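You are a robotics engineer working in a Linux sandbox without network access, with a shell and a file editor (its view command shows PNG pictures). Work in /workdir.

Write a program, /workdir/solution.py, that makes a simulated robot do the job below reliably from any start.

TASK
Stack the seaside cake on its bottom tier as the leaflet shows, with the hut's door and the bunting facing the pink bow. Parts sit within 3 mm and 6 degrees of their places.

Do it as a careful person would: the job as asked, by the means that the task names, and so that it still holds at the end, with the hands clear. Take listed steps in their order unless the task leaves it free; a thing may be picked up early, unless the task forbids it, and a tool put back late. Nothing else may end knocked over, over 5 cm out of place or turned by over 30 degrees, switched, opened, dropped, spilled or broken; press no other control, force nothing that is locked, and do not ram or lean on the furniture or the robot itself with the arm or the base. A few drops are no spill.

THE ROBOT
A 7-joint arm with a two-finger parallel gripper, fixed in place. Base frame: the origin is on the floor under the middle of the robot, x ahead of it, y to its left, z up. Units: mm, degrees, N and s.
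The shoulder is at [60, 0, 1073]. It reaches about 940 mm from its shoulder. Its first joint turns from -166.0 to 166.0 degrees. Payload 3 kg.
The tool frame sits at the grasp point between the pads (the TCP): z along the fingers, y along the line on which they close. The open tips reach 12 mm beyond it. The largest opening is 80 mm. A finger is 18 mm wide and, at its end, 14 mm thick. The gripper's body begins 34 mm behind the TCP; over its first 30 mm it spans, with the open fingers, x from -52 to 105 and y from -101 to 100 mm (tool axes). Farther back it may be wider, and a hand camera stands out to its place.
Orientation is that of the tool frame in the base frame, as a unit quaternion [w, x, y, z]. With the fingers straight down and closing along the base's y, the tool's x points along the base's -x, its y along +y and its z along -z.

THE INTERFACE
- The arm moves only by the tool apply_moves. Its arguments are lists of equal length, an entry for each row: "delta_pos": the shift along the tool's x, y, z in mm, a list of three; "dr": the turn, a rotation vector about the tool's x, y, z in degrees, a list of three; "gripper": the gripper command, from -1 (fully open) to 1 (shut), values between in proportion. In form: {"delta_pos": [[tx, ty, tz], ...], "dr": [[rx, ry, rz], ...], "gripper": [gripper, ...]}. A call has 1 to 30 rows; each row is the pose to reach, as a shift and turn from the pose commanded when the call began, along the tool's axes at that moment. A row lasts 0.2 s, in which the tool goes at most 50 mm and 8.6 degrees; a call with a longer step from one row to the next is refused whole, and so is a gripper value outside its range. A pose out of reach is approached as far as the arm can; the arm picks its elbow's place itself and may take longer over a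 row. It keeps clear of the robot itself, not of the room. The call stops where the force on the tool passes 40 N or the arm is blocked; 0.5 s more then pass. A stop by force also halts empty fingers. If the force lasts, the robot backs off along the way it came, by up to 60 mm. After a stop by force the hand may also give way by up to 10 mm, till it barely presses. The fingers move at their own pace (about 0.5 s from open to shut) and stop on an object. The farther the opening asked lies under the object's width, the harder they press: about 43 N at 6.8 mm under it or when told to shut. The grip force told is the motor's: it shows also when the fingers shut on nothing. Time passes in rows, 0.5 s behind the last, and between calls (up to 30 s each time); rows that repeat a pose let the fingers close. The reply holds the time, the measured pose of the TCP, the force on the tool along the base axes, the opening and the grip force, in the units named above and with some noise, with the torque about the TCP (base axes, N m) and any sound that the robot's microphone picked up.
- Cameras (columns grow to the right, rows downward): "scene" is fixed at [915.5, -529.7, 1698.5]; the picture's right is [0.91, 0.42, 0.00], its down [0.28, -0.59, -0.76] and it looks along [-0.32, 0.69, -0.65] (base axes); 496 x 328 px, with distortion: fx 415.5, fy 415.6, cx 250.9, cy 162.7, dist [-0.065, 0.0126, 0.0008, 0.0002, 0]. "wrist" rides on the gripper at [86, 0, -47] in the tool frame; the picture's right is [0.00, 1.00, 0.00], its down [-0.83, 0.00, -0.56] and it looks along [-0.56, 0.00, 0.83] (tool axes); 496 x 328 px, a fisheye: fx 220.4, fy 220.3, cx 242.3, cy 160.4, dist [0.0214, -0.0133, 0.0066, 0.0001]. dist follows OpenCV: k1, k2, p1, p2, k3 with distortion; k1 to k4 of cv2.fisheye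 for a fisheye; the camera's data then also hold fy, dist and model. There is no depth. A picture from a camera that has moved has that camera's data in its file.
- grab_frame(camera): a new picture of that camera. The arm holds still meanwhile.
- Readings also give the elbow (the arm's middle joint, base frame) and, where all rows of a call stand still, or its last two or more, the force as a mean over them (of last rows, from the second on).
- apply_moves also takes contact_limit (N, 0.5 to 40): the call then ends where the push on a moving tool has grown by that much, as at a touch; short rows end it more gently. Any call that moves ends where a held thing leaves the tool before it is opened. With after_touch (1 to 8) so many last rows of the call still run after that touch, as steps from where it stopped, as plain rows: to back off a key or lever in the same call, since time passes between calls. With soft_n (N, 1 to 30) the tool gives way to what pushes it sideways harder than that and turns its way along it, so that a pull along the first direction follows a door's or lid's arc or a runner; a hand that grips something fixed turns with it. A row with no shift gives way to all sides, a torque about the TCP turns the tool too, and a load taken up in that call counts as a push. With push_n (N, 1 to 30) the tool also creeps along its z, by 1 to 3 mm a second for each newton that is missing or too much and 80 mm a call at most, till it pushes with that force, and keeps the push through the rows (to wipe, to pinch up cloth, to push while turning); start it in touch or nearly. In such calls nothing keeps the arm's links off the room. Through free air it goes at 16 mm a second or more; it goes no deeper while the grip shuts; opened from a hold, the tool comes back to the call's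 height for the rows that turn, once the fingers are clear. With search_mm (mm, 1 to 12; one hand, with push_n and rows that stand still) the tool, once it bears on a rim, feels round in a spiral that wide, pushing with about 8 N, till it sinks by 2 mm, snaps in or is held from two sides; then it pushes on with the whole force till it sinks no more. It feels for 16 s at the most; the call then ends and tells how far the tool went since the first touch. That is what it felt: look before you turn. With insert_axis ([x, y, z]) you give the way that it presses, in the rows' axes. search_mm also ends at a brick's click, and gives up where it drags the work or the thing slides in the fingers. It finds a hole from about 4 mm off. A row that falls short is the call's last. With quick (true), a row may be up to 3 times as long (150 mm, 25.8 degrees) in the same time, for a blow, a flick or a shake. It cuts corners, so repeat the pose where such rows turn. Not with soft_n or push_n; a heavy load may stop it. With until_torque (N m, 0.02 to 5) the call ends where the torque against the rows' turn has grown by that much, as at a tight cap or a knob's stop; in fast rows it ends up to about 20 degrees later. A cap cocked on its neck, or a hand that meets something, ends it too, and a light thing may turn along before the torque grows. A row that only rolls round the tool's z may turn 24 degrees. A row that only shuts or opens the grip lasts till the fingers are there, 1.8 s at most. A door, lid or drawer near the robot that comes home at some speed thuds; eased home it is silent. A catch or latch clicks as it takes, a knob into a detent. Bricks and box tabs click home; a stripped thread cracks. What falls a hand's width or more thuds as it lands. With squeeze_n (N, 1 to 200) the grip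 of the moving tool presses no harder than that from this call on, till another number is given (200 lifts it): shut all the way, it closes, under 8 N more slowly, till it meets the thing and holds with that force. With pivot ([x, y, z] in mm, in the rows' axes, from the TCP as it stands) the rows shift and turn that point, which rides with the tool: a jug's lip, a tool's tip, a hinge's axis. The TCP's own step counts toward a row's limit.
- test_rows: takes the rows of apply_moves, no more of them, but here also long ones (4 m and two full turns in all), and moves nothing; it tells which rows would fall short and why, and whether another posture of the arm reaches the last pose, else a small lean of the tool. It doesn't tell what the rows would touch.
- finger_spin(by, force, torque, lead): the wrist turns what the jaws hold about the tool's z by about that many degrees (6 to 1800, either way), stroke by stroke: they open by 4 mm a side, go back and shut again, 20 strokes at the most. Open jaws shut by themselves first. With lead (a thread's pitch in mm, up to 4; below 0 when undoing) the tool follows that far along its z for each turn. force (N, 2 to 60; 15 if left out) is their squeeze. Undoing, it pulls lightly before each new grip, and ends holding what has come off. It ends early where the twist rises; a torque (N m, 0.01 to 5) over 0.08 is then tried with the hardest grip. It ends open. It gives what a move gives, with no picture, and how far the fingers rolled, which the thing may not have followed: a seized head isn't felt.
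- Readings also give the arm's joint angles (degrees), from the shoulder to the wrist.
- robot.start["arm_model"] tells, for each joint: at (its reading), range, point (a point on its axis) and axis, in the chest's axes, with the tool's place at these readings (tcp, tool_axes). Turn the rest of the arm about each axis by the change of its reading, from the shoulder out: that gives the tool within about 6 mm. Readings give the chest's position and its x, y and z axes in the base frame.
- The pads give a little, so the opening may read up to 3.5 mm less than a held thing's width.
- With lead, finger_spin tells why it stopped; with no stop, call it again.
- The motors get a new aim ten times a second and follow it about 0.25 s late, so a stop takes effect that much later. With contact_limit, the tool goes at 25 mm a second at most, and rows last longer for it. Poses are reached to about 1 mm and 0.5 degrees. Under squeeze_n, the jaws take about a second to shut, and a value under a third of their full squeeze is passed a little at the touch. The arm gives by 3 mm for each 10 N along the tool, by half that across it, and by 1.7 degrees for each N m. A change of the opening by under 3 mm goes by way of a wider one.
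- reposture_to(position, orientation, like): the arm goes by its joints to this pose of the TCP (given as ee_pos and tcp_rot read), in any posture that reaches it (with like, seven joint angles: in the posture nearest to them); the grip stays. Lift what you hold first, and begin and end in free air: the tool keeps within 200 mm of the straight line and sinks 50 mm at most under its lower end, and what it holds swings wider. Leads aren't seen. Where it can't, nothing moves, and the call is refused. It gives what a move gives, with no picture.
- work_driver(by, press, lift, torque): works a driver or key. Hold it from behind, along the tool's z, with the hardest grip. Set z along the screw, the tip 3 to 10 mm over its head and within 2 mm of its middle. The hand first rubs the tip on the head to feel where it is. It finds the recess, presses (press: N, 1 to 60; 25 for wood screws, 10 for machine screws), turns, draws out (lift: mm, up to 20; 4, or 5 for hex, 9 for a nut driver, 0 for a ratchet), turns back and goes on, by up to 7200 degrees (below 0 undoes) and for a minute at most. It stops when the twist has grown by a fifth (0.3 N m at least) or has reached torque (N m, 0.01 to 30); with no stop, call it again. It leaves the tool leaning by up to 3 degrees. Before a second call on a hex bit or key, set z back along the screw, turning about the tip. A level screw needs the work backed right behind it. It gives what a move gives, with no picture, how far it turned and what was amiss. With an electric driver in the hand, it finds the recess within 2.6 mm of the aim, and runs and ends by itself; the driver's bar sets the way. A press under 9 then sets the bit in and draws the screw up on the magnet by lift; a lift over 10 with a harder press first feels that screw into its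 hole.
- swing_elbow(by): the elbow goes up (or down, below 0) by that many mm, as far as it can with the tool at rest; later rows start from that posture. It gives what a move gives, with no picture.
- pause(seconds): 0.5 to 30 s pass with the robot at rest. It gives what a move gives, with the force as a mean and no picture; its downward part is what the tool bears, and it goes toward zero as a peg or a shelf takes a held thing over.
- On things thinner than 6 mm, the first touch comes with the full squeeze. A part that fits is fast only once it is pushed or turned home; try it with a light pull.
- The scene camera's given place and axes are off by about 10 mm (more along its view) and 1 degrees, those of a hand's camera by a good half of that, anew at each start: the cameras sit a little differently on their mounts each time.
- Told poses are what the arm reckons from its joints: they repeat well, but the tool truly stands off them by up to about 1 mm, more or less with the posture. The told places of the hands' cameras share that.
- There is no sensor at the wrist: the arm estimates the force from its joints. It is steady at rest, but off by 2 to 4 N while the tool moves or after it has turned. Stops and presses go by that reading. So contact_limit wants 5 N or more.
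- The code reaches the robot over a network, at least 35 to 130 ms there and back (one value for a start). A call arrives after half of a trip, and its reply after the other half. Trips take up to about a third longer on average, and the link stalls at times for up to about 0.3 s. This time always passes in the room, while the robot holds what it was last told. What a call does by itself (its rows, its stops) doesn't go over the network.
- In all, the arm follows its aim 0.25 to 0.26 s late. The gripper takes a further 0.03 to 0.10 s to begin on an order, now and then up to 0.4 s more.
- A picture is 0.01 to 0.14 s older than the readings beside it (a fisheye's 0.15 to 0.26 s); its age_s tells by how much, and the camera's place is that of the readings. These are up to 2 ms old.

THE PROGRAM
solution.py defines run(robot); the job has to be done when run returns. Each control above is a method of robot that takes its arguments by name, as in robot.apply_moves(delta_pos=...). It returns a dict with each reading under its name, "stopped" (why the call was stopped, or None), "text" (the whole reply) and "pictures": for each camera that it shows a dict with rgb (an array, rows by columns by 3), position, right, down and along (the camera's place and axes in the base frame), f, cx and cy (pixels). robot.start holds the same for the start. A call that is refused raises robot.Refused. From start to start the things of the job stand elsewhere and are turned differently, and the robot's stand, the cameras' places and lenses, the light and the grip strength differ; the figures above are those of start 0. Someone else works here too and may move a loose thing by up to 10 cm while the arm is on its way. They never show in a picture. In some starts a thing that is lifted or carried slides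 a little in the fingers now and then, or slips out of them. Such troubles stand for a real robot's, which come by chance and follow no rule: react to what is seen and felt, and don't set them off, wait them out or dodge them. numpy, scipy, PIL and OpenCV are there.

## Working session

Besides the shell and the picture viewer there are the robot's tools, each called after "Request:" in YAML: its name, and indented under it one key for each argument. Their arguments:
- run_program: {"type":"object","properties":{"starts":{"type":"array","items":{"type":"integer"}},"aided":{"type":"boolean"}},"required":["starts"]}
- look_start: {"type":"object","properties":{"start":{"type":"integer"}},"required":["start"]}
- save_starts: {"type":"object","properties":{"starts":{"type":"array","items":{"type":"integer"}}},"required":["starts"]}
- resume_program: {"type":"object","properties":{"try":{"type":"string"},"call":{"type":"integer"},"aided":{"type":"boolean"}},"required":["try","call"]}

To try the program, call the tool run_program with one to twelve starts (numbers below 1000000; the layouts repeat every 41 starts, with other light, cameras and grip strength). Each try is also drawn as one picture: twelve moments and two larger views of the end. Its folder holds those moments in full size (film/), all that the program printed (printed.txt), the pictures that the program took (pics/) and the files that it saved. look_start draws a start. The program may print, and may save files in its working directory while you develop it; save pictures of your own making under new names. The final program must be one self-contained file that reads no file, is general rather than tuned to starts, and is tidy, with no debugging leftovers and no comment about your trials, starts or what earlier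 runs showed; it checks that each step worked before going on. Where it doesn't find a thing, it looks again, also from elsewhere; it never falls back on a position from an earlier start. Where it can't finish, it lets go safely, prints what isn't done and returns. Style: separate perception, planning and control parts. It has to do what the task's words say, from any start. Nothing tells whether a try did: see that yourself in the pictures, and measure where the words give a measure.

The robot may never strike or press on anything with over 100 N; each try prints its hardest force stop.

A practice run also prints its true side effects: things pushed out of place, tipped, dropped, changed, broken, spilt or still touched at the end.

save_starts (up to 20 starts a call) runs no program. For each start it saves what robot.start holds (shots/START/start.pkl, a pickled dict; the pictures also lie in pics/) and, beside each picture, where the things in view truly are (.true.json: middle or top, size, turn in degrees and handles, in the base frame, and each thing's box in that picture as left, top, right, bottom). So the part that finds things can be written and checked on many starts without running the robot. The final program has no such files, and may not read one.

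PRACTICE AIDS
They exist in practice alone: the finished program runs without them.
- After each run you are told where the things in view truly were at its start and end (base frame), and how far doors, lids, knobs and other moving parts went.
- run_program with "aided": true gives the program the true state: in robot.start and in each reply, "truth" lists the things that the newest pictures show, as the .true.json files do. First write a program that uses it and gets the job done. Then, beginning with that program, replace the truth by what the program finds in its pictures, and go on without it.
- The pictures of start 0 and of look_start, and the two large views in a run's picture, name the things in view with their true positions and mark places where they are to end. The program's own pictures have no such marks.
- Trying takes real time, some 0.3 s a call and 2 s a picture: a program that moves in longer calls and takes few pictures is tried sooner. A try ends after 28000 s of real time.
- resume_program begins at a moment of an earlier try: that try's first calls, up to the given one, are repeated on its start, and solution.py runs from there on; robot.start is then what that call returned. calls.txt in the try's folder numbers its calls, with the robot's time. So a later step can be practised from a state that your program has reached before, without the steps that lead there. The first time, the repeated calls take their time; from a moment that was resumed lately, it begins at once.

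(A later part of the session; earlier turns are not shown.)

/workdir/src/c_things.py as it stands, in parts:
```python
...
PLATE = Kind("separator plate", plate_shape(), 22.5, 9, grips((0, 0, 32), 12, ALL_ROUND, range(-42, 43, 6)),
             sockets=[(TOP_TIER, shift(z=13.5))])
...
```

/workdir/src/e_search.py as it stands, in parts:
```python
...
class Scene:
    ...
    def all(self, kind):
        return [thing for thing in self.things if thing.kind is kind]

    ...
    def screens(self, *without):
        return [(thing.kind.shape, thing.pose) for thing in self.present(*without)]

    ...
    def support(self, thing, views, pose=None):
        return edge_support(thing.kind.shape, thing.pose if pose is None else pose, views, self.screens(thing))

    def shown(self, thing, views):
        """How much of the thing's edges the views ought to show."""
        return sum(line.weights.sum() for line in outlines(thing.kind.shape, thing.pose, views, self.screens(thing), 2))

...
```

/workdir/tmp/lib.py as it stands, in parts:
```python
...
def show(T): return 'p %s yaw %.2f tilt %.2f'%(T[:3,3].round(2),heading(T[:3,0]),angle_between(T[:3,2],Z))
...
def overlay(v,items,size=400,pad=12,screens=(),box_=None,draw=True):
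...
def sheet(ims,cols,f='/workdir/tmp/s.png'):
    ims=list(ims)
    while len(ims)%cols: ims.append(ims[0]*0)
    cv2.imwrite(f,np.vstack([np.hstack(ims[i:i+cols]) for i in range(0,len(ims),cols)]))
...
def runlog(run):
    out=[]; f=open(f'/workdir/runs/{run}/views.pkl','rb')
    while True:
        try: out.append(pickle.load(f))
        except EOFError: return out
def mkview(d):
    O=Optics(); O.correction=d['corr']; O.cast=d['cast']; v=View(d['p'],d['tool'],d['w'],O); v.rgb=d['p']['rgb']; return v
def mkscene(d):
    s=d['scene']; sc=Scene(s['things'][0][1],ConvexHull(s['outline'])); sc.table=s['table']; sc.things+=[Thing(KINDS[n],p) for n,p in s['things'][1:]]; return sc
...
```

```bash
cd /workdir; cat src/c_things.py src/g_arm.py
```

```text
def upright_patch(xs, zs, y):
    return np.array([(xs[0], y, zs[0]), (xs[1], y, zs[0]), (xs[1], y, zs[1]), (xs[0], y, zs[1])], float)


def cake(radius, bottom, top, fillet, sides):
    arc = [(radius - fillet * (1 - np.cos(a)), top - fillet * (1 - np.sin(a))) for a in np.radians([0, 30, 60, 90])]
    return lathe([(radius, bottom), *arc], sides=sides)


# Each thing has its origin under its middle and its front towards -y.
TIER_TOP = 80.0
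PILLAR_HOLES = [(38, 38), (-38, 38), (-38, -38), (38, -38)]
BALL_HOLE = (69, 0)
BALL_MIDDLE = 30.8


def tier_shape():
    holes = [Mark(circle(9, (x, y, TIER_TOP)), Z, 3) for x, y in PILLAR_HOLES]
    holes.append(Mark(turn(Z, 45)[:3, :3].dot(circle(7.35, (0, 0, TIER_TOP), 4).T).T, Z, 3))
    holes.append(Mark(circle(3, (*BALL_HOLE, TIER_TOP), 16), Z, 6))
    return Shape([Solid(cake(90, 8, TIER_TOP, 5, 72), weight=0.3),
                  Solid(lathe([(109.5, 0), (109.5, 8)], sides=72), weight=0.3)], holes, step=2)


def hut_shape():
    solids = [Solid(prism([(-18, 16), (18, 16), (18, 50.9), (0, 66.8), (-18, 50.9)], (-16, 16)), "pink"),
              Solid(box((-4.7, 4.7), (-4.7, 4.7), (0, 16)))]
    marks = [Mark(upright_patch((-7.2, 7.2), (16, 42), -16.5), -Y, 1, "blue"),
             Mark(circle(4.2, (0, -16.5, 52.5), 16, X, Z), -Y, 1, "yellow")]
    for side in (-1, 1):
        roof = [(0, 70.5), (22.4 * side, 50.8), (20.6 * side, 48.7), (0, 66.8)]
        solids.append(Solid(prism(roof, (-18.1, 18.1)), "lime"))
        marks.append(Mark(upright_patch((7.7 * side, 12.9 * side), (16, 50.9), -16), -Y, 0.5, "white"))
    return Shape(solids, marks)


def ball_shape():
    stripes = [Solid(sphere(14.1, (0, 0, BALL_MIDDLE), np.linspace(45 * k, 45 * k + 45, 4), 13), colour)
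               for k, colour in enumerate(["red", "white", "yellow", "white"] * 2)]
    return Shape([*stripes, Solid(lathe([(1.6, 0), (2.6, 1.5), (2.6, 17.7)], sides=16))])


def pillar_shape():
    collar = [(9.6 + 3.5 * np.cos(a), 41.7 + 4.3 * np.sin(a)) for a in np.radians(np.arange(-90, 91, 22.5))]
    return Shape([Solid(lathe([(7.2, 0), (8.7, 2), (8.7, 37.4)])), Solid(lathe(collar, sides=24), weight=0.5),
                  Solid(lathe([(9.6, 46), (9.6, 104.4)]), weight=0.6), Solid(lathe([(12.5, 104.4), (12.5, 115.5)]))],
                 [Mark(circle(5.3, (0, 0, 115.5), 24), Z, 2)])


def plate_shape():
    angles = np.linspace(0, 2 * np.pi, 128, endpoint=False)[:, None]
    rim = circle(70.4 + 2.6 * np.abs(np.cos(8 * angles)), (0, 0, 0), 128)
    solids = [Solid(lathe([(70.4, 9), (70.4, 13.5)], sides=48), weight=0),
              Solid(lathe([(6, 13.5), (6, 42), (1.5, 47)], sides=24))]
    solids += [Solid(lathe([(5, 0), (5, 9)], x, y, 12), weight=0) for x, y in PILLAR_HOLES]
    return Shape(solids, [Mark(rim + 13.5 * Z, Z), Mark(rim + 9 * Z, Z, 0.3)], step=2)


def top_tier_shape():
    tower = np.linspace((12, 62.2), (10.1, 96.3), 5)
    solids = [Solid(lathe(tower[k:k + 2], sides=24), "white" if k % 2 else "red") for k in range(4)]
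    solids += [Solid(cake(50, 0, 62.2, 6, 48), "sky", 0.7), Solid(lathe([(13, 96.3), (13, 99.3)], sides=24), "red"),
               Solid(lathe([(7.2, 99.3), (7.2, 106.3)], sides=16), "yellow", 0.5),
               Solid(lathe([(9.1, 106.3), (0, 112)], sides=16), "red")]
    return Shape(solids, [Mark(circle(2.6, (x, 0, 62.2), 16), Z, 5) for x in (-34, 34)])


def arch_shape():
    solids = [Solid(box((-34, 34), (-2.25, 2.25), (92.4, 99.9)), "wood")]
    for x in (-34, 34):
        solids += [Solid(lathe([(2.4, 2), (2.4, 102)], x, sides=16), "wood"), Solid(sphere(4, (x, 0, 105.2)), "pink"),
                   Solid(lathe([(1.2, 0), (2.4, 2), (1, 10)], x, sides=16), "wood", 6)]
    flag = np.array([(-5.65, 92.4), (5.65, 92.4), (5.65, 79.6), (0, 72.2), (-5.65, 79.6)])
    solids += [Solid(prism(flag + (x, 0), (-0.4, 0.4)), colour, 0.5)
               for x, colour in zip(range(-24, 25, 12), ["yellow", "blue", "pink", "blue", "yellow"])]
    return Shape(solids)


def leaflet_shape():
    page = prism([(-96.5, 0), (54, 265.5), (56, 265.5), (-94.5, 0)], (-210, 210))[:, [1, 0, 2]]
    return Shape([Solid(page), Solid(page + 2 * Y, "wood", weight=0)], step=8)


FINGER = Shape([Solid(box((-10, 10), (0, 15), (-13, 13))),
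                Solid(np.vstack([box((-10, 10), (2, 20), (-8,)), box((-12, 12), (14, 42), (-34,))]))], step=5)


@dataclass
class Grip:
    """The tool's pose in a part's frame, the part's width there, and how unwelcome that hold is."""
    pose: np.ndarray
    width: float
    cost: float


def grips(point, width, azimuths, leans, cost=0.0, short=0.0, frame=np.eye(4)):
    """Holds round a point of a part; short keeps the fingers back by that much."""
    return [Grip(frame @ tool_pose(point, azimuth, lean) @ shift(z=-short), width, cost)
            for azimuth in azimuths for lean in leans]


def either_way(first, last):
    return [sign * lean for sign in (-1, 1) for lean in range(first, last + 1, 6)]


def tip_grips(x, z, width, cost):
    """Holds on a flat part that reach its middle plane with just the lowest corner of the fingertips."""
    return [grip for lean in either_way(42, 138) for grip in
            grips((x, 0, z), width, (90, 270), (lean,), cost, short=12 + 9 / abs(np.tan(np.radians(lean))))]


def tilted(degrees, rolls):
    """What points up in a part's frame when it lies tilted that far, on each of these sides."""
    return [(turn(Z, roll) @ turn(Y, degrees))[:3, 2] for roll in rolls]


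ALL_ROUND = range(0, 360, 15)
ANY_LEAN = range(-90, 91, 6)


@dataclass(eq=False)
class Kind:
    name: str
    shape: Shape
    period: float = 360.0  # the turn about its z after which it fits its place again
    peg: float = 0.0  # how deep it sinks into its place
    grips: list = field(default_factory=list)
    lying: list = field(default_factory=list)
    wobble: float = 3.0  # how far its tilt may differ from that of the nearest way to rest
    sockets: list = field(default_factory=list)  # the kinds that it bears, and where


HUT = Kind("beach hut", hut_shape(), 360, 16,
           grips((0, 0, 42), 32, (0, 180), ANY_LEAN) + grips((0, 0, 50.8), 44, (90, 270), ANY_LEAN, cost=4)
           + grips((0, 0, 58), 35, (0, 180), ANY_LEAN, cost=4)
           + grips((0, 0, 29), 36, (90, 270), either_way(54, 90), short=6)
           + grips((0, 0, 4), 9.4, range(0, 360, 90), either_way(90, 132), cost=6, short=3),
           tilted(83, (0, 180)) + tilted(86, (90, 270)) + tilted(138.7, (0, 180)))
BALL = Kind("beach ball", ball_shape(), 15, 18, grips((0, 0, BALL_MIDDLE), 28, ALL_ROUND, ANY_LEAN, short=5)
            + grips((0, 0, BALL_MIDDLE), 28, ALL_ROUND, ANY_LEAN, cost=4, short=7.5),
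            tilted(70, range(0, 180, 30)) + tilted(100, range(0, 180, 45)), wobble=15)
PILLAR = Kind("cake pillar", pillar_shape(), 15, 38, grips((0, 0, 109), 25, ALL_ROUND, ANY_LEAN)
              + grips((0, 0, 109), 25, (0, 180), ANY_LEAN, cost=1, short=7)
              + grips((0, 0, 74), 19.2, (0, 180), either_way(60, 120), cost=3, short=6)
              + grips((0, 0, 18), 17.4, (0, 180), either_way(78, 132), cost=6, short=6), tilted(90.5, (0,)))
ARCH = Kind("bunting arch", arch_shape(), 180, 20, grips((0, 0, 97), 4, (0, 180), range(-30, 31, 6)),
            tilted(89, (90, 270)))
TOP_TIER = Kind("top tier", top_tier_shape(), 180, 33.5, grips((0, 0, 83), 21.5, ALL_ROUND, range(-66, 67, 6))
                + grips((-31, 0, 0), 62, (90, 270), range(-48, 49, 6), cost=6, short=36, frame=turn(Y, 90)),
                tilted(90, (0,)), sockets=[(ARCH, shift(z=62.2 - ARCH.peg))])
PLATE = Kind("separator plate", plate_shape(), 22.5, 9, grips((0, 0, 32), 12, ALL_ROUND, range(-42, 43, 6)),
             sockets=[(TOP_TIER, shift(z=13.5))])
TIER = Kind("bottom tier", tier_shape(),
            sockets=[(HUT, shift(z=TIER_TOP - HUT.peg)), (BALL, shift(*BALL_HOLE, TIER_TOP - BALL.peg)),
                     *[(PILLAR, shift(x, y, TIER_TOP - PILLAR.peg)) for x, y in PILLAR_HOLES], (PLATE, shift(z=148.3))])
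FOAM = Kind("foam block", Shape([Solid(box((-75, 75), (-65, 65), (0, 24.5)), "foam")], step=4), 180,
            sockets=[(ARCH, turn(Z, side) @ shift(y=38.3, z=4)) for side in (0, 180)])
RACK = Kind("pillar block", Shape([Solid(box((-58, 58), (-58, 58), (0, 30.5)), "wood")], step=4), 90,
            sockets=[(PILLAR, shift(x, y, 4)) for x in (-32, 32) for y in (-32, 32)])
LEAFLET = Kind("leaflet", leaflet_shape())
PARTS = (HUT, BALL, PILLAR, PLATE, TOP_TIER, ARCH)
ROUND = (BALL, PILLAR, PLATE, TOP_TIER)
ARCH_PLAY = 2.3  # how far the arch can lean either way in its holes
FALLEN_ARCH_GRIPS = (tip_grips(0, 76, 72.8, 0) + tip_grips(0, 45, 72.8, 3) + tip_grips(0, 20, 72.8, 6)
                     + [grip for x in (-34, 34) for z in (20, 50) for grip in tip_grips(x, z, 4.8, 12)])


def nearest_rest(kind, pose):
    """What would point up in the part's frame if it settled from this pose on a level surface."""
    ups = [Z] + [turn(Z, roll)[:3, :3] @ up for up in kind.lying for roll in range(0, 360, 3 if kind in ROUND else 360)]
    return max(ups, key=lambda up: up @ pose[2, :3])


@dataclass(eq=False)
class Thing:
    kind: Kind
    pose: np.ndarray = None  # None while it isn't known

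    @property
    def middle(self):
        return carry(self.pose, self.kind.shape.centre[None])[0]

    @property
    def tilt(self):
        return angle_between(self.pose[:3, 2], Z)

    @property
    def flat(self):
        """Whether it lies so low that the fingertips must graze the table to get at it."""
        return self.kind is ARCH and self.tilt > 45


# ----------------------------------------------------------------------------
# Control: the arm and its gripper
# ----------------------------------------------------------------------------

class Setback(Exception):
    """A step did not work; it may be tried again after a new look."""


class Arm:
    """Sends absolute poses as rows, and keeps track of the pose that the robot was last told."""
    ROWS, WIDEST, SQUEEZE = 30, 80.0, 20.0

    def __init__(self, robot):
        self.robot, self.reading = robot, robot.start
        self.aim, self.asked_opening = self.pose, self.WIDEST

    @property
    def pose(self):
        w, *vector = self.reading["tcp_rot"]
        pose = shift(*self.reading["ee_pos"])
        pose[:3, :3] = Rotation.from_quat([*vector, w]).as_matrix()
        return pose

    @property
    def joints(self):
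        return np.array(self.reading["joint angles"], float)

    @property
    def opening(self):
        return self.reading["gripper_width"]

    @property
    def stopped(self):
        return self.reading["stopped"]

    @property
    def empty(self):
        return self.opening < 1

    def follow(self, poses, **options):
        """Runs through the poses, a row each; tells whether it got to the end."""
        for first in range(0, len(poses), self.ROWS):
            chunk = poses[first:first + self.ROWS]
            rows = np.array([difference(self.aim, pose) for pose in chunk])
            try:
                self.reading = self.robot.apply_moves(
                    delta_pos=rows[:, :3].tolist(), dr=rows[:, 3:].tolist(),
                    gripper=[1 - 2 * self.asked_opening / self.WIDEST] * len(rows), **options)
            except self.robot.Refused as refusal:
                raise Setback(f"a move was refused: {refusal}") from refusal
            cut_short = self.stopped or any("out of reach" in key for key in self.reading)
            self.aim = self.pose if cut_short else chunk[-1]
            if cut_short:
                return False
        return True

    def slide(self, target, step=20.0, settle=0, **options):
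        """Moves in a straight line, by so many mm a row, and rests there for some rows."""
        way = difference(self.aim, target)
        count = int(max(np.linalg.norm(way[:3]) / step, np.linalg.norm(way[3:]) / min(8, step))) + 1
        poses = [self.aim @ nudge(way * k / count) for k in range(1, count + 1)]
        return self.follow(poses + [target] * settle, **options)

    def take_posture(self, target, joints):
        """Goes to the pose in the posture nearest to these joints; tells whether it is there."""
        x, y, z, w = Rotation.from_matrix(target[:3, :3]).as_quat()
        with suppress(self.robot.Refused):
            self.reading = self.robot.reposture_to(position=target[:3, 3].tolist(), orientation=[w, x, y, z],
                                                   like=joints.tolist())
        there = np.abs(difference(self.pose, target)).max() < 4
        self.aim = target if there else self.pose
        return there

    def line_up(self, target, point, tolerance):
        """Hops on the spot until a point that rides with the tool is level with where the target puts it."""
        wanted, slips = carry(target, point[None])[0], []
        for _ in range(7):
            aim = shift(*-np.mean(slips, axis=0)) @ target if slips else target
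            if not self.follow([shift(z=3) @ aim, aim, aim]):
                return False
            reached = carry(self.pose, point[None])[0]
            if np.linalg.norm((reached - wanted)[:2]) < tolerance:
                break
            slips.append((reached - carry(aim, point[None])[0]) * (1, 1, 0))
        return True

    def press(self, depth, force):
        """Goes straight down, by this depth at most, until it meets the force, and eases off; tells if it met it."""
        top = self.aim
        met = not self.slide(shift(z=-depth) @ top, 2, contact_limit=force)
        relaxed = shift(z=self.pose[2, 3] - top[2, 3]) @ top
        if not met:
            self.slide(relaxed, 6)
        self.aim = relaxed
        return met

    def set_jaws(self, opening):
        """Opens or shuts the fingers and waits till they are there, or at rest on something."""
        self.asked_opening = min(opening, self.WIDEST)
        for rows in (2 if opening else 5, 3, 5, 5, 5):
            before = self.opening
            self.follow([self.aim] * rows, squeeze_n=self.SQUEEZE)
            if abs(self.opening - self.asked_opening) < 1.5 or abs(self.opening - before) < 0.7:
                break

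    def picture(self):
        return self.robot.grab_frame(camera="wrist")["pictures"]["wrist"]
```

```bash
cd /workdir; cat tmp/lib.py tmp/dbg.py tmp/v21.py tmp/tr.sh tmp/ed.py; cat tmp/fin.py; cat tmp/why.py
```

```text
import pickle,sys,time,glob,json
for f in sorted(glob.glob('/workdir/src/[a-z]_*.py')): exec(compile(open(f).read(),f,'exec'))
def Pose(r):
    q=r['tcp_rot']; T=shift(*r['ee_pos']); T[:3,:3]=Rotation.from_quat([*q[1:],q[0]]).as_matrix(); return T
def at(x,y,z,yaw): return shift(x,y,z)@turn(Z,yaw)
def show(T): return 'p %s yaw %.2f tilt %.2f'%(T[:3,3].round(2),heading(T[:3,0]),angle_between(T[:3,2],Z))
np.set_printoptions(suppress=True,linewidth=200)
def logviews(run,O,f='log.pkl'):
    out=[]
    for tag,p,T,w in pickle.load(open(f'/workdir/runs/{run}/{f}','rb')):
        v=View(p,T,w,O); v.rgb=p['rgb']; v.tag=tag; out.append(v)
    return out
def overlay(v,items,size=400,pad=12,screens=(),box_=None,draw=True):
    ls=[Outline(s,p,v,screens,2) for s,p in items]; px=np.vstack([l.pixels for l in ls if len(l.points)] or [np.array([[0,0],[496,328.]])])
    lo,hi=px.min(0)-pad,px.max(0)+pad
    if box_ is not None: lo,hi=np.array(box_[:2]),np.array(box_[2:])
    c=(lo+hi)/2; k=size/(hi-lo).max()
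    M=np.array([[-k,0,size/2+k*c[0]],[0,-k,size/2+k*c[1]]])
    im=cv2.warpAffine(v.rgb[:,:,::-1],M,(size,size),flags=cv2.INTER_CUBIC)
    for l in ls:
        if not len(l.points) or not draw: continue
        t=l.match(np.zeros(len(l.points)),0.8)[0]
        for q,g in zip(l.pixels@M[:,:2].T+M[:,2],t): cv2.circle(im,(int(q[0]*16),int(q[1]*16)),14,(255,0,0) if g>0.4 else (0,0,255),-1,cv2.LINE_AA,4)
    return im
def sheet(ims,cols,f='/workdir/tmp/s.png'):
    ims=list(ims)
    while len(ims)%cols: ims.append(ims[0]*0)
    cv2.imwrite(f,np.vstack([np.hstack(ims[i:i+cols]) for i in range(0,len(ims),cols)]))
_d=open('/workdir/tmp/dev.py').read(); exec(_d[_d.index('import inspect'):]); exec(open('/workdir/tmp/models.py').read())
def O24():
    O=Optics(); O.correction=nudge([6.77,2.42,12.6,.17,.35,-.42]); return O
def picviews(run,O,names=None):
    out=[]; st=pickle.load(open('/workdir/shots/%d/start.pkl'%(int(run.split('start')[1])%41),'rb')); v=View(st['pictures']['wrist'],Pose(st),80,O); M=inverse(v.tool)@v.told
    for f in sorted(glob.glob(f'/workdir/runs/{run}/pics/*wrist.json')):
        p=json.load(open(f)); p['rgb']=cv2.imread(f[:-4]+'png')[:,:,::-1].copy(); v=View(p,np.eye(4),80,O); v.tool=v.told@inverse(M); v.rgb=p['rgb']; out.append(v)
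    return out
def truth0(n):
    T={}
    for c in ('scene','wrist'):
        for t in json.load(open(f'/workdir/shots/{n%41}/pics/000_{c}.true.json'))['things']: T[(t['name'],tuple(t['centre']))]=t
    return list(T.values())
KINDS={k.name:k for k in (TIER,HUT,BALL,PILLAR,PLATE,TOP_TIER,ARCH)}
def truethings(tr,dz=0):
    out=[]
    for t in tr:
        if t['name'] in KINDS and t['tilt']<5:
            out.append(Thing(KINDS[t['name']],at(*t['centre'][:2],t['foot_top_z'][0]+dz,t['yaw'])))
    P=[t.pose for t in out if t.kind is PILLAR]; A=[t.pose for t in out if t.kind is ARCH][0]
    out.append(Thing(RACK,at(*np.mean([p[:2,3] for p in P],0),740+dz,heading(P[0][:3,0])))); out.append(Thing(FOAM,A@shift(y=-38.3,z=-4)))
    return out
KINDS.update({k.name:k for k in (FOAM,RACK,LEAFLET)})
def runlog(run):
    out=[]; f=open(f'/workdir/runs/{run}/views.pkl','rb')
    while True:
        try: out.append(pickle.load(f))
        except EOFError: return out
def mkview(d):
    O=Optics(); O.correction=d['corr']; O.cast=d['cast']; v=View(d['p'],d['tool'],d['w'],O); v.rgb=d['p']['rgb']; return v
def mkscene(d):
    s=d['scene']; sc=Scene(s['things'][0][1],ConvexHull(s['outline'])); sc.table=s['table']; sc.things+=[Thing(KINDS[n],p) for n,p in s['things'][1:]]; return sc
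def planner(n): return Planner(pickle.load(open(f'/workdir/shots/{n%41 if n%41<40 else 0}/start.pkl','rb')))
KINDS.update({'junk '+k.name:Kind('junk '+k.name,k.shape) for k in PARTS})


# ---- development logging (not part of the final file)
import pickle, time, os, traceback
np.set_printoptions(suppress=True, linewidth=200)
LOG = open('trace.txt', 'w', buffering=1); NV = [0]; T0 = time.time(); B = [None]
def say(*a): print('%6.1f' % (B[0].arm.reading['t'] if B[0] else 0), *a, file=LOG)
def show(T): return 'None' if T is None else 'p%s y%.1f t%.1f' % (T[:3, 3].round(1), heading(T[:3, 0]), angle_between(T[:3, 2], Z))
def _wrap(cls, name, after=None, before=None):
    old = getattr(cls, name)
    def new(self, *a, **k):
        pre = before(self, *a, **k) if before else None; t0 = time.time()
        r = old(self, *a, **k)
        if after: after(self, r, pre, time.time() - t0, *a, **k)
        return r
    setattr(cls, name, new)
KNOWN = {'stops so far','stopped','text','t','ee_pos','tcp_rot','contact_force','ft_torque','gripper_width','gripper_force','joint angles','elbow','chest position','chest axes','pictures','truth','mean force',"joints allow a turn about the tool's z of",'arm_model'}
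def _follow(self, r, pre, dt, poses, **k):
    l = self.reading; extra = {a: b for a, b in l.items() if a not in KNOWN and not a.startswith('stopped in')}
    if (l['stopped'] and 'as much as was asked' not in l['stopped']) or extra: say('   follow', l['stopped'] and l['stopped'][:70], extra, l['ee_pos'], 'w', l['gripper_width'])
_wrap(Arm, 'follow', _follow)
def _picture(self):
    r = self.robot.grab_frame(camera='wrist'); self.truth = r.get('truth'); self.last = r['pictures']['wrist']; return self.last
Arm.picture = _picture
def _snap(self, v, pre, dt):
    v.n = NV[0]; NV[0] += 1
    st = None if self.scene is None else dict(table=self.scene.table, outline=self.scene.outline.points[self.scene.outline.vertices], things=[(t.kind.name, t.pose) for t in self.scene.things])
    with open('views.pkl', 'ab') as f: pickle.dump(dict(p=self.arm.last, tool=v.tool, w=v.opening, corr=self.optics.correction, cast=self.optics.cast, scene=st, held=self.held and self.scene.things.index(self.held), truth=self.arm.truth, t=self.arm.reading['t']), f)
_wrap(Pilot, 'snap', _snap)
def _err(thing):
    tr = [t for t in (B[0].arm.truth or []) if t['name'] == thing.kind.name]
    if not tr or thing.pose is None: return ''
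    t = min(tr, key=lambda t: np.linalg.norm(thing.middle - t['centre']))
    return 'ERR %s y%.0f t%d' % ((thing.middle - t['centre']).round(1), wrap(heading(thing.pose[:3, 0]) - t['yaw'], thing.kind.period), t['tilt'])
_wrap(Scene, 'locate', lambda s, r, p, dt, th, vs: say('locate', th.kind.name, [v.n for v in vs], r, show(th.pose), r and '%.2f' % s.support(th, vs), _err(th), '%.1fs' % dt))
_wrap(Pilot, 'gauge', lambda s, r, p, dt, vs: say('gauge', show(r), difference(np.eye(4), s.optics.correction).round(2), s.optics.cast.round(2)))
_wrap(Planner, 'transfer', lambda s, r, p, dt, sc, th, seats: say('transfer', th.kind.name, r[0] and (round(r[0].cost, 1), r[0].width, 'lean %.0f/%.0f' % (angle_between((th.pose @ r[0].pose)[:3, 2], -Z), angle_between(r[0].pose[:3, 2], -Z)), 'seat' if r[1][0][0].base else show(r[1][0][0].pose)), '%.1fs' % dt))
_wrap(Planner, 'rake', lambda s, r, p, dt, sc, th: say('rake', th.kind.name, r and (show(r[0]), r[1].round()), '%.1fs' % dt))
_wrap(Builder, 'pick', lambda s, r, p, dt, th, g: say('picked', th.kind.name, 'v', NV[0] - 1, 'w', s.arm.opening))
def _sight(s, r, pre, dt, seat):
    th = s.pilot.held; v = s.pilot.lastview
    say('sight', v.n, 'hand', difference(np.eye(4), s.pilot.in_hand @ inverse(pre[0])).round(1), '%.2f' % s.scene.support(th, [v]), *(('base', difference(pre[1], seat.base.pose).round(1)[[0, 1, 2, 5]], '%.2f' % s.scene.support(seat.base, [v])) if seat.base else ()), 'w', s.arm.opening, _err(th))
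_wrap(Pilot, 'snap', lambda s, v, p, dt: setattr(s, 'lastview', v))
_wrap(Builder, 'sight', _sight, lambda s, seat: (s.pilot.in_hand, seat.base and seat.base.pose))
_wrap(Arm, 'press', lambda s, r, p, dt, d, f: say('press', round(d, 1), f, r, 'went %.1f' % (p[2, 3] - s.pose[2, 3]), 'side', (s.pose - p)[:2, 3].round(1), s.reading['contact_force']), lambda s, d, f: s.pose)
_wrap(Builder, 'confirm', lambda s, r, p, dt, th, seat, e: say('released', th.kind.name, 'v', NV[0] - 1, difference(seat.pose, th.pose).round(1), '%.2f' % s.scene.support(th, [s.pilot.lastview]), _err(th)))
_wrap(Scene, 'gone_from', lambda s, r, p, dt, th, vs: r and say('GONE', th.kind.name, [v.n for v in vs], _err(th)))
_wrap(Scene, 'in_doubt', lambda s, r, p, dt, th, vs: r and say('DOUBT', th.kind.name, [v.n for v in vs], _err(th)))
_wrap(Builder, 'place', lambda s, r, p, dt, seats: (r and seats[0].base) or say('place', bool(seats[0].base), r))
def _sb(self, *a): Exception.__init__(self, *a); say('SETBACK', *a, 'v', NV[0] - 1)
Setback.__init__ = _sb
_wrap(Builder, '__init__', lambda s, r, p, dt, robot: B.__setitem__(0, s))
_wrap(Arm, 'take_posture', lambda s, r, p, dt, T, j: (not r or np.abs(s.joints - j).max() > 15) and say('posture', r, j.round(), s.joints.round(), s.reading['stopped']))
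import sys; AA=sys.argv[1:]; sys.argv=sys.argv[:1]
exec(open('/workdir/tmp/lib.py').read())
for run in sorted(glob.glob('/workdir/runs/'+AA[0])):
    run=run.split('/')[-1]; L=runlog(run); prev=None
    for i,d in enumerate(L):
        if d['held'] is None or d['scene'] is None: continue
        sc=mkscene(d); th=sc.things[d['held']]; v=mkview(d); p0=th.pose
        near=sc.fitted(th,[v],(0.6,0.8,0.4,1,1,1.5),frame=v.tool); s=sc.support(th,[v],near)
        base={TOP_TIER:PLATE,ARCH:TOP_TIER}.get(th.kind,TIER); b=sc.all(base)[0]
        if s<0.55:
            p=sc.in_fingers(th,v); tr=[t for t in d['truth'] if t['name']==th.kind.name]; th.pose=p
            t=min(tr,key=lambda t:np.linalg.norm(th.middle-t['centre'])) if tr else None
            print(run[4:],i,th.kind.name[-6:],'near %.2f new %.2f'%(s,sc.support(th,[v])),'far' if np.abs(p-near).max()>1e-6 else '','tilt %.0f'%th.tilt,t and (t['tilt'],(th.middle-t['centre']).round(1)))
        if th.kind is not PLATE and b.pose is not None:
            ss=[sc.support(x,[v]) for x in (b,sc.tier)]
            if max(ss)<0.45: print('   base',run[4:],i,th.kind.name,np.round(ss,2),[round(sc.shown(x,[v])) for x in (b,sc.tier)])
#!/bin/bash
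# trace without the routine lines, from the first trouble on
awk '/SETBACK|GONE|DOUBT|rake|follow|False/ {on=1} on' /workdir/runs/$1/trace.txt | grep -v -E "^ *[0-9.]+ (sight|press|gauge|picked|released)" | grep -v "'seat')" | sed 's/np.float64//' | cut -c1-${3:-160} | head -${2:-30}
def sub(p,a,b,n=1):
    s=open(p).read(); assert s.count(a)>=1,(p,a); open(p,'w').write(s.replace(a,b,n))
def between(p,a,b,new):
    s=open(p).read(); i=s.index(a); j=s.index(b,i) if b else len(s); open(p,'w').write(s[:i]+new+s[j:])
import sys; AA=sys.argv[1:]
exec(open('/workdir/tmp/lib.py').read())
rows=[]
for run in sorted(glob.glob('/workdir/runs/'+AA[0])):
    if 'stacked' not in open(run+'/printed.txt').read(): continue
    run=run.split('/')[-1]; L=runlog(run); T={}
    for d in L[-3:]:
        for t in d['truth'] or []: T[t['name']]=t
    if not all(k in T for k in ('bunting arch','top tier','bottom tier','separator plate')): continue
    c=lambda k: np.array(T[k]['centre'][:2]); R=turn(Z,T['bottom tier']['yaw'])[:2,:2]
    print(run[4:],'plate',((c('separator plate')-c('bottom tier'))@R).round(1),'top',((c('top tier')-c('bottom tier'))@R).round(1),'arch',((c('bunting arch')-c('bottom tier'))@R).round(1),'%.1f'%np.linalg.norm(c('bunting arch')-c('bottom tier')),'on top %.1f'%np.linalg.norm(c('bunting arch')-c('top tier')),'tilt',T['bunting arch']['tilt'],'yaw',wrap(T['bunting arch']['yaw']-T['bottom tier']['yaw'],180))
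import sys; A=sys.argv[1:]; sys.argv=sys.argv[:1]
exec(open('/workdir/tmp/mock.py').read())
from collections import Counter
def reasons(P,poses,rel,opening,moves):
    j,sp=P.kinematics.solve(poses); out=[]
    for k in range(len(poses)):
        why=None
        for m,(b,a) in enumerate([(np.eye(4),np.eye(4))]+moves):
            jj,s=P.kinematics.solve((b@poses[k]@a)[None],j[k:k+1])
            if sp[k]<=0 or s[0]<=0: why='reach%d'%m; break
            tools,pts,ax=P.kinematics.forward(jj); F=np.eye(4); F[:3]=np.stack([np.cross(ax[0,5],ax[0,4]),ax[0,5],ax[0,4],pts[0,4]],-1)
            w=[]
            if rel.gaps(carry(F,FOREARM_POINTS),12).min()<12: w.append('forearm')
            if rel.gaps(carry(tools,finger_points(opening)),4).min()<2: w.append('finger')
            g=rel.gaps(carry(tools,HAND_POINTS),4)[0]
            if g.min()<4: w.append('hand%s%.0f'%(HAND_POINTS[g.argmin()].round().astype(int).tolist(),g.min()) if V else 'hand')
            if w: why='+'.join(w)+'@%d'%m; break
        out.append(why or 'ok')
    return out
def plan_pic(sc,size=480):
    r=sc.relief(); c=r._cells(sc.tier.pose[:3,3]); h=r.heights[c[0]-240:c[0]+240,c[1]-240:c[1]+240]
    im=cv2.applyColorMap(np.clip((h-sc.table)*1.6,0,255).astype(np.uint8),cv2.COLORMAP_TURBO)
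    o=(r._cells(np.array([60,0,0.]))-c+240)[::-1]
    for rad in (700,800,850): cv2.circle(im,tuple(int(x) for x in o),rad//2,(255,255,255),1)
    return cv2.resize(im[::-1,::-1].copy(),(size,size))
V=False
def why(n,b,name):
    sc=b.scene; kind=KINDS[name]; P=b.planner; th=[t for t in b.loose() if t.kind is kind][0]; rel=sc.relief(th)
    spin=turn(Z,heading(th.pose[2,:2])) if kind in (BALL,PILLAR) and th.tilt>3 else np.eye(4)
    gs=[g for g in kind.grips if (th.pose@spin@g.pose)[2,2]<-0.3 and abs((th.pose@spin@g.pose)[2,1])<0.25]
    tools=np.array([th.pose@spin@g.pose for g in gs]); rs=[]
    for w in {g.width for g in gs}:
        i=[k for k,g in enumerate(gs) if g.width==w]; rs+=list(zip(i,reasons(P,tools[i],rel,w+20,[(np.eye(4),shift(z=-70)),(shift(z=45),np.eye(4))])))
    print(n,name,show(th.pose),'reach %.0f'%np.linalg.norm((th.middle-P.kinematics.shoulder)[:2]),Counter(r for _,r in rs).most_common(12 if V else 8))
    return plan_pic(sc)
if A:
    V=len(A)>1; ims=[]
    for n in eval(A[0]):
        un,log,b=simulate(n); ims.append(why(n,b,un[0]) if un else plan_pic(scene_of(n))); cv2.putText(ims[-1],str(n),(5,25),0,0.8,(255,255,255),2)
    sheet(ims,4)
```

```bash
cd /workdir; cat src/a_geom.py src/d_view.py; cat tmp/rnd3.py
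```

```text
"""Stacks the seaside cake as its leaflet shows: hut, ball, four pillars, separator plate, top tier, bunting arch.

Perception fits models of the things to the hand camera's pictures. Planning picks grips and routes that keep clear
of what was seen. Control seats each part by touch, checks it by sight, and looks again after any setback.
"""
import itertools
from collections import Counter
from contextlib import suppress
from dataclasses import dataclass, field

import cv2
import numpy as np
from scipy.optimize import least_squares
from scipy.spatial import ConvexHull
from scipy.spatial.transform import Rotation

# ----------------------------------------------------------------------------
# Geometry (poses are 4 x 4 matrices; mm and degrees)
# ----------------------------------------------------------------------------

X, Y, Z = np.eye(3)


def shift(x=0.0, y=0.0, z=0.0):
    pose = np.eye(4)
    pose[:3, 3] = x, y, z
    return pose


def turn(axis, degrees=1.0):
    pose = np.eye(4)
    pose[:3, :3] = Rotation.from_rotvec(np.asarray(axis, float) * degrees, degrees=True).as_matrix()
    return pose


def nudge(six):
    """The pose made of a shift (first three) and a rotation vector (last three)."""
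    return shift(*six[:3]) @ turn(six[3:])


def nudges(sixes):
    poses = np.tile(np.eye(4), (len(sixes), 1, 1))
    poses[:, :3, :3], poses[:, :3, 3] = Rotation.from_rotvec(sixes[:, 3:], degrees=True).as_matrix(), sixes[:, :3]
    return poses


def swing(start, end):
    """The shortest turn that takes one direction to another."""
    return turn(unit(np.cross(start, end)), angle_between(start, end))


def difference(a, b):
    """The nudge that takes pose a to pose b, in the axes of a."""
    step = inverse(a) @ b
    return np.r_[step[:3, 3], Rotation.from_matrix(step[:3, :3]).as_rotvec(degrees=True)]


def inverse(pose):
    return np.linalg.inv(pose)


def carry(pose, points):
    """Points moved by a pose, or by each of a stack of poses."""
    return points @ np.swapaxes(pose[..., :3, :3], -1, -2) + pose[..., None, :3, 3]


def unit(vectors):
    return vectors / (np.linalg.norm(vectors, axis=-1, keepdims=True) + 1e-12)


def heading(vector):
    return np.degrees(np.arctan2(vector[1], vector[0]))


def angle_between(a, b):
    return np.degrees(np.arccos(np.clip(np.sum(unit(a) * unit(b), axis=-1), -1, 1)))


def wrap(degrees, period=360.0):
    return (degrees + period / 2) % period - period / 2


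def tool_pose(position, azimuth, lean=0.0):
    """Fingers pointing down, leant towards the azimuth; the camera rides on the opposite side."""
    return shift(*position) @ turn(Z, azimuth) @ turn(Y, 180 - lean)


def nearest_turn(pose, like, period):
    """The pose, turned about its own z by whole periods so that it points most nearly like another."""
    spin = heading(pose[:3, :3].T @ like[:3, 0])
    return pose @ turn(Z, spin - wrap(spin, period))

# ----------------------------------------------------------------------------
# Perception: pictures, and shapes fitted to them
# ----------------------------------------------------------------------------

class Optics:
    """What has been learnt about the hand camera: its true seat and its colour cast."""

    def __init__(self):
        self.correction = np.eye(4)
        self.cast = np.zeros(2)


class View:
    """A hand camera's picture, with the tool's pose and opening when it was taken."""

    def __init__(self, picture, tool, opening, optics):
        self.tool, self.opening, self.optics = tool, opening, optics
        self.told = shift(*picture["position"])
        axes = np.stack([picture["right"], picture["down"], picture["along"]], axis=1)
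        self.told[:3, :3] = Rotation.from_matrix(axes).as_matrix()
        self.focal = np.array([picture["f"], picture["fy"]])
        self.middle = np.array([picture["cx"], picture["cy"]])
        self.dist = np.array(picture["dist"], float)
        rgb = picture["rgb"].astype(np.float32)
        red, green, blue = cv2.split(rgb)
        self.tones = cv2.merge([(red + green + blue) / 3, 0.7 * (red - green), 0.7 * (blue - green)])
        logs = np.log(cv2.GaussianBlur(rgb, (0, 0), 0.8) + 6)
        self.chroma = logs[..., [0, 2]] - logs[..., [1]]
        self.usable = self._usable()

    @property
    def pose(self):
        return self.told @ self.optics.correction

    @property
    def eye(self):
        return self.pose[:3, 3]

    def _usable(self):
        """Pixels inside the lens's image circle."""
        rows, columns = np.indices(self.tones.shape[:2])
        inside = np.hypot(columns - self.middle[0], rows - self.middle[1]) < 0.95 * self.tones.shape[1] / 2
        return cv2.erode(inside.astype(np.float32), np.ones((5, 5)), borderValue=0)

    def project(self, points, camera=None):
        camera = self.pose if camera is None else camera
        local = (points - camera[:3, 3]) @ camera[:3, :3]
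        off = np.hypot(local[..., 0], local[..., 1]) + 1e-9
        angle = np.minimum(np.arctan2(off, local[..., 2]), 1.5)
        bent = angle * np.polyval(np.r_[self.dist[::-1], 1], angle ** 2)
        return self.middle + self.focal * local[..., :2] * (bent / off)[..., None]

    def rays(self, pixels):
        plane = (pixels - self.middle) / self.focal
        bent = np.linalg.norm(plane, axis=-1, keepdims=True) + 1e-9
        angle = bent
        for _ in range(4):
            angle = bent / np.polyval(np.r_[self.dist[::-1], 1], angle ** 2)
        return np.concatenate([plane / bent * np.sin(angle), np.cos(angle)], -1) @ self.pose[:3, :3].T

    def on_plane(self, pixels, height):
        """Where the pixels' rays meet a level plane; rays that hardly fall are left out."""
        rays = self.rays(pixels)
        rays = rays[rays[:, 2] < -0.25]
        return self.eye + rays * (height - self.eye[2]) / rays[:, 2:]

    def colours(self):
        """For each pixel, the logarithm of the chance of each of COLOURS."""
        chroma, chances = (self.chroma - self.optics.cast).astype(np.float32), []
        for *pure, faded, spread in COLOURS.values():
            pure = np.float32(pure)
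            share = np.clip(chroma @ pure / (pure @ pure + 1e-6), faded, 1)
            gaps = cv2.magnitude(chroma[..., 0] - share * pure[0], chroma[..., 1] - share * pure[1]) / spread
            chances.append(1 / (1 + gaps ** 2 / 4) ** 2)
        chances = np.stack(chances, -1)
        return np.log(chances / chances.sum(-1, keepdims=True) + 0.06)

    def index(self, pixels):
        height, width = self.usable.shape
        whole = np.rint(pixels).astype(int)
        return np.clip(whole[..., 1], 0, height - 1), np.clip(whole[..., 0], 0, width - 1)

    def cast_rays(self, rays, screens):
        """How far the rays go till they meet the fingers or the (shape, pose) screens, and the colours they meet."""
        depths, colours = np.full(len(rays), np.inf), np.full(len(rays), -1)
        fingers = [(FINGER, self.tool @ turn(Z, side) @ shift(y=self.opening / 2)) for side in (0, 180)]
        for shape, pose in [*fingers, *screens]:
            eye, local = (self.eye - pose[:3, 3]) @ pose[:3, :3], rays @ pose[:3, :3]
            for solid in shape.solids:
                hits = solid.hits(eye, local)
                colours[hits < depths] = solid.colour
                depths = np.minimum(depths, hits)
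        return depths, colours

    def sees(self, points, screens):
        """Which points are in the picture and not hidden."""
        depths, _ = self.cast_rays(unit(points - self.eye), screens)
        in_picture = self.usable[self.index(self.project(points))] > 0
        return in_picture & (depths > np.linalg.norm(points - self.eye, axis=1) - 0.5)


class Outline:
    """The edges that a shape should show in a view, and the picture's edges across each of them."""

    def __init__(self, shape, pose, view, screens, reach, drawn_only=False):
        self.view = view
        rays = unit(shape.edge_points - carry(inverse(pose), view.eye[None]))
        first, second = np.sum(rays * shape.first, axis=1), np.sum(rays * shape.second, axis=1)
        shown = (first * second < 0) | (shape.sharp & (np.minimum(first, second) < -0.1))
        shown = np.flatnonzero(shown & shape.drawn if drawn_only else shown)
        shown = shown[view.sees(carry(pose, shape.edge_points[shown]), [(shape, pose), *screens])]
        tangents = np.where(shape.sharp[:, None], shape.tangents, unit(np.cross(shape.first + shape.second, rays)))
        self.points = shape.edge_points[shown]
        self.pixels = view.project(carry(pose, self.points))
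        along = view.project(carry(pose, self.points + 0.1 * tangents[shown])) - self.pixels
        self.weights = shape.edge_weights[shown] * np.minimum(np.linalg.norm(along, axis=1) * 10 * shape.step / 3, 1)
        self.normals = unit(along) @ np.array([[0, 1], [-1, 0]])
        facing = shape.first * np.abs(second)[:, None] + shape.second * np.abs(first)[:, None]
        outside = view.project(carry(pose, self.points + 0.1 * facing[shown])) - self.pixels
        self.outwards = np.sign(np.sum(outside * self.normals, axis=1)) * (first * second < 0)[shown]
        if len(shown):
            self._find_edges(unit(along), reach)

    def _find_edges(self, along, reach):
        steps = np.arange(-reach - 2, reach + 2.1, 0.5)
        line = self.pixels[:, None] + steps[:, None] * self.normals[:, None]
        profile = sum(cv2.remap(self.view.tones, (line + side * along[:, None]).astype(np.float32), None,
                                cv2.INTER_LINEAR, borderMode=cv2.BORDER_REPLICATE) for side in (-1, 0, 1)) / 3
        slope = (profile[:, 3:-1] - profile[:, 1:-3] + profile[:, 4:] - profile[:, :-4]) / 3
        size = np.linalg.norm(slope, axis=2)
        before, here, after = size[:, :-2], size[:, 1:-1], size[:, 2:]
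        peak = (here > before) & (here >= after)
        self.offsets = steps[3:-3] + 0.25 * (before - after) / np.minimum(before - 2 * here + after, -1e-6) * peak
        floor = 2.5 + 0.025 * profile[:, 3:-3, 0]
        self.strengths = peak * here ** 3 / (here ** 3 + floor ** 3)

    def misses(self, pose):
        """How far across its edge each point has moved at another pose, in pixels."""
        return np.sum((self.view.project(carry(pose, self.points)) - self.pixels) * self.normals, axis=1)

    def match(self, misses, blur):
        """How well each point sits on an edge, and where that edge is."""
        votes = self.strengths * np.exp(-0.5 * ((self.offsets - misses[:, None]) / blur) ** 2)
        total = votes.sum(1)
        return total, (votes * self.offsets).sum(1) / (total + 1e-9)


def outlines(shape, pose, views, screens, reach, drawn_only=False):
    found = [Outline(shape, pose, view, screens, reach, drawn_only) for view in views]
    return [outline for outline in found if len(outline.points)]


def edge_support(shape, pose, views, screens=(), drawn_only=False):
    """The share of the shape's visible edges that the pictures show in the right place."""
    found = outlines(shape, pose, views, screens, 2, drawn_only)
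    hits = sum(line.weights @ np.minimum(line.match(np.zeros(len(line.points)), 0.8)[0], 1) for line in found)
    return hits / (sum(line.weights.sum() for line in found) + 3)


def fit(shape, pose, views, freedom, screens=(), frame=None, blurs=(4, 2.5, 1.5, 1, 0.7)):
    """Moves a shape until its edges lie on those of the pictures.

    freedom: how far it may plausibly be from the given pose, along and about the axes of the frame
    (by default the base's axes at the shape's middle). blurs: the search's width in pixels, stage by stage.
    """
    frame = shift(*carry(pose, shape.centre[None])[0]) if frame is None else frame
    local, state = inverse(frame) @ pose, np.zeros(7)
    stiffness = np.diag(1 / np.square([*freedom, 0.3]))  # the last unknown: how much the blur swells the outline
    for blur in blurs:
        found = outlines(shape, frame @ nudge(state[:6]) @ local, views, screens, int(2.5 * blur + 1.5))
        for _ in range(3):
            probes = [frame @ nudge(state[:6] + 0.01 * step) @ local for step in np.vstack([np.zeros(6), np.eye(6)])]
            normal, gradient = stiffness.copy(), -stiffness @ state
            for line in found:
                misses, *moved = [line.misses(probe) for probe in probes]
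                slopes = np.vstack([(np.array(moved) - misses) / 0.01, line.outwards])
                misses = misses + state[6] * line.outwards
                total, targets = line.match(misses, blur)
                weights = line.weights * total / (total + 0.25) / max(1.0, blur / 2) ** 2
                normal += (slopes * weights) @ slopes.T
                gradient += (slopes * weights) @ (targets - misses)
            state = state + np.linalg.solve(normal, gradient)
    return frame @ nudge(state[:6]) @ local
import sys; AA=sys.argv[1:]; sys.argv=sys.argv[:1]
exec(open('/workdir/tmp/rnd2.py').read().split("if __name__")[0])
if len(AA)>3: exec(AA[3])
ims=[]; C=Counter()
for seed in eval(AA[0]):
    n,sc,th,seats,loose=setup(seed,AA[1].split(',')); P=planner(n); log=[]; t0=time.time(); res='loop'
    if np.linalg.norm((th.middle-P.kinematics.shoulder)[:2])>800: continue
    for k in range(9):
        g,pl=P.transfer(sc,th,seats)
        if g: res='ok'; log.append('seat' if pl[0] is seats else 'park'); break
        r=P.rake(sc,th); rest=[t for t in loose if t.kind is th.kind and t.pose[2,3]<760]
        if r: s=r[1]; th.pose=shift(*(s-7*unit(s)))@th.pose; log.append('rake%.0f'%(np.linalg.norm(s)-7))
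        if rest and (not r or k==2):
            for t in rest:
                s=max(seats,key=lambda s:np.linalg.norm(s.pose[:3,3]-th.middle)); seats.remove(s); t.pose=s.pose
            log.append('others'); continue
        if not r: res='stuck'; break
    C[th.kind.name,res]+=1
    if len(log)>2 or res!='ok' or time.time()-t0>40: print(seed,'L%d'%n,th.kind.name,res,' '.join(log),'%.0fs'%(time.time()-t0),flush=True)
    if res!='ok' and len(ims)<12: pic=plan_pic(sc,400); cv2.putText(pic,str(seed),(5,25),0,0.8,(255,255,255),2); ims.append(pic); sheet(ims,4,'/workdir/tmp/s_%s.png'%AA[2])
print(sorted(C.items()))
```

```bash
cd /workdir; cat > tmp/v22.py <<'EOF'
import sys; AA=sys.argv[1:]; sys.argv=sys.argv[:1]
exec(open('/workdir/tmp/lib.py').read())
L=runlog('038_start320'); ims=[]
for i in (57,58,61,64):
    d=L[i]; sc=mkscene(d); v=mkview(d)
    if d['held'] is None: continue
    th=sc.things[d['held']]; b=sc.all(PLATE)[0]
    print(i,th.kind.name,[(round(sc.support(x,[v]),2),round(sc.shown(x,[v]))) for x in (b,sc.tier)],[ (t['name'],t['centre']) for t in d['truth'] if 'plate' in t['name']],show(b.pose))
    ims.append(overlay(v,[(b.kind.shape,b.pose)],450,screens=sc.screens(b)))
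sheet(ims[:3],3)
EOF
OMP_NUM_THREADS=1 python3 tmp/v22.py; grep -n "sight\|SETBACK" runs/038_start320/trace.txt | tail -22 | cut -c1-170
```

```text
58 top tier [(np.float64(0.24), 89), (np.float64(0.65), 37)] [('separator plate', [544.0, 378.0, 911.0])] p [544.36 378.52 888.5 ] yaw 10.66 tilt 0.04
61 top tier [(np.float64(0.28), 90), (np.float64(0.69), 37)] [('separator plate', [544.0, 378.0, 911.0])] p [543.42 378.96 888.51] yaw 10.89 tilt 0.04
64 top tier [(np.float64(0.29), 91), (np.float64(0.68), 37)] [('separator plate', [544.0, 378.0, 911.0])] p [543.59 378.99 888.51] yaw 10.72 tilt 0.04
19:  80.5 SETBACK the beach hut isn't where it was v 10
23: 142.5 sight 16 hand [-1.9 -0.1 -0.3  0.2  0.6 -0. ] 0.58 base [-0.  -0.3 -0.  -0. ] 0.92 w 44.1 ERR [-1.  -1.1  0.6] y0 t0
24: 145.1 sight 17 hand [ 0.2  0.1  0.   0.6 -0.6  0.7] 0.65 base [ 0.1 -0.  -0.  -0. ] 0.90 w 44.1 ERR [-0.6 -0.2  0.7] y-1 t1
30: 205.0 sight 22 hand [ 0.3  0.6  0.2 -0.7  1.1  0.4] 0.78 base [ 0.1  1.2 -0.   0.2] 0.93 w 26.0 ERR [0.4 0.1 0.9] y0 t0
31: 207.5 sight 23 hand [-0.1 -0.4  0.   0.1 -0.   0.2] 0.78 base [ 0.1 -0.1 -0.1  0. ] 0.89 w 26.0 ERR [0.1 0.  0.1] y-1 t1
37: 270.9 sight 28 hand [-0.3  0.8 -0.2 -0.1  0.   0.1] 0.70 base [ 0.3  0.  -0.  -0. ] 0.90 w 23.8 ERR [-0.2  0.5  0.5] y0 t0
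38: 273.4 sight 29 hand [-0.  -0.3  0.  -0.2 -0.3  0.2] 0.69 base [-0.1  0.1 -0.  -0. ] 0.91 w 23.8 ERR [0.2 0.9 0.2] y0 t0
46: 332.3 sight 34 hand [ 0.3  0.3  0.   0.7  0.1 -0. ] 0.72 base [-0.2  0.2 -0.   0.1] 0.91 w 24.5 ERR [-0.5 -0.2 -0.1] y-1 t1
47: 334.8 sight 35 hand [-0.  -0.1  0.1  0.1 -0.3  0.1] 0.73 base [ 0.2 -0.  -0.   0. ] 0.92 w 24.5 ERR [-0.2  0.5  0.2] y-1 t0
53: 387.6 sight 40 hand [ 0.2 -0.2  0.1  0.   0.1 -0. ] 0.72 base [-0.2  0.  -0.   0.1] 0.86 w 24.4 ERR [ 0.4  0.  -0.2] y1 t0
54: 390.0 sight 41 hand [-0.1 -0.  -0.2 -0.1 -0.2  0. ] 0.72 base [ 0. -0. -0. -0.] 0.84 w 24.4 ERR [ 0.5 -0.6  0.1] y2 t0
60: 449.1 sight 46 hand [ 0.2  0.6 -0.2 -0.1 -0.3 -0. ] 0.61 base [ 0.3 -0.3  0.   0.1] 0.86 w 24.4 ERR [ 0.  -0.2  0. ] y2 t0
61: 452.0 sight 47 hand [-0.  -0.2 -0.3 -0.1  0.2  0.1] 0.65 base [-0.1  0.3  0.   0.1] 0.84 w 24.4 ERR [-0.   0.5  0.5] y2 t0
67: 504.8 sight 52 hand [-0.8 -0.1  0.5 -0.2  0.1  0. ] 0.70 base [ 0.  0.  0. -0.] 0.68 w 11.8 ERR [ 0.6 -0.5 -0.3] y0 t0
68: 507.2 sight 53 hand [-0.  -0.  -0.3  0.   0.   0. ] 0.70 base [ 0.  0.  0. -0.] 0.70 w 11.8 ERR [-0.1  0.1 -0.5] y0 t0
77: 591.2 SETBACK the separator plate isn't where it was v 58
78: 608.0 SETBACK the separator plate isn't where it was v 61
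79: 624.8 SETBACK the separator plate isn't where it was v 64
80: 641.5 SETBACK the separator plate isn't where it was v 67
81: 658.2 SETBACK the separator plate isn't where it was v 70
82: 670.2 sight 71 hand [ 0.6 -0.1  0.7 -0.1  0.7 -0.2] 0.78 w 21.7 ERR [ 0.  -0.  -0.1] y0 t0
83: 672.6 sight 72 hand [-0.  -0.4 -0.3  0.   0.  -0. ] 0.78 w 21.7 ERR [ 0.2  0.3 -0.5] y0 t0
```

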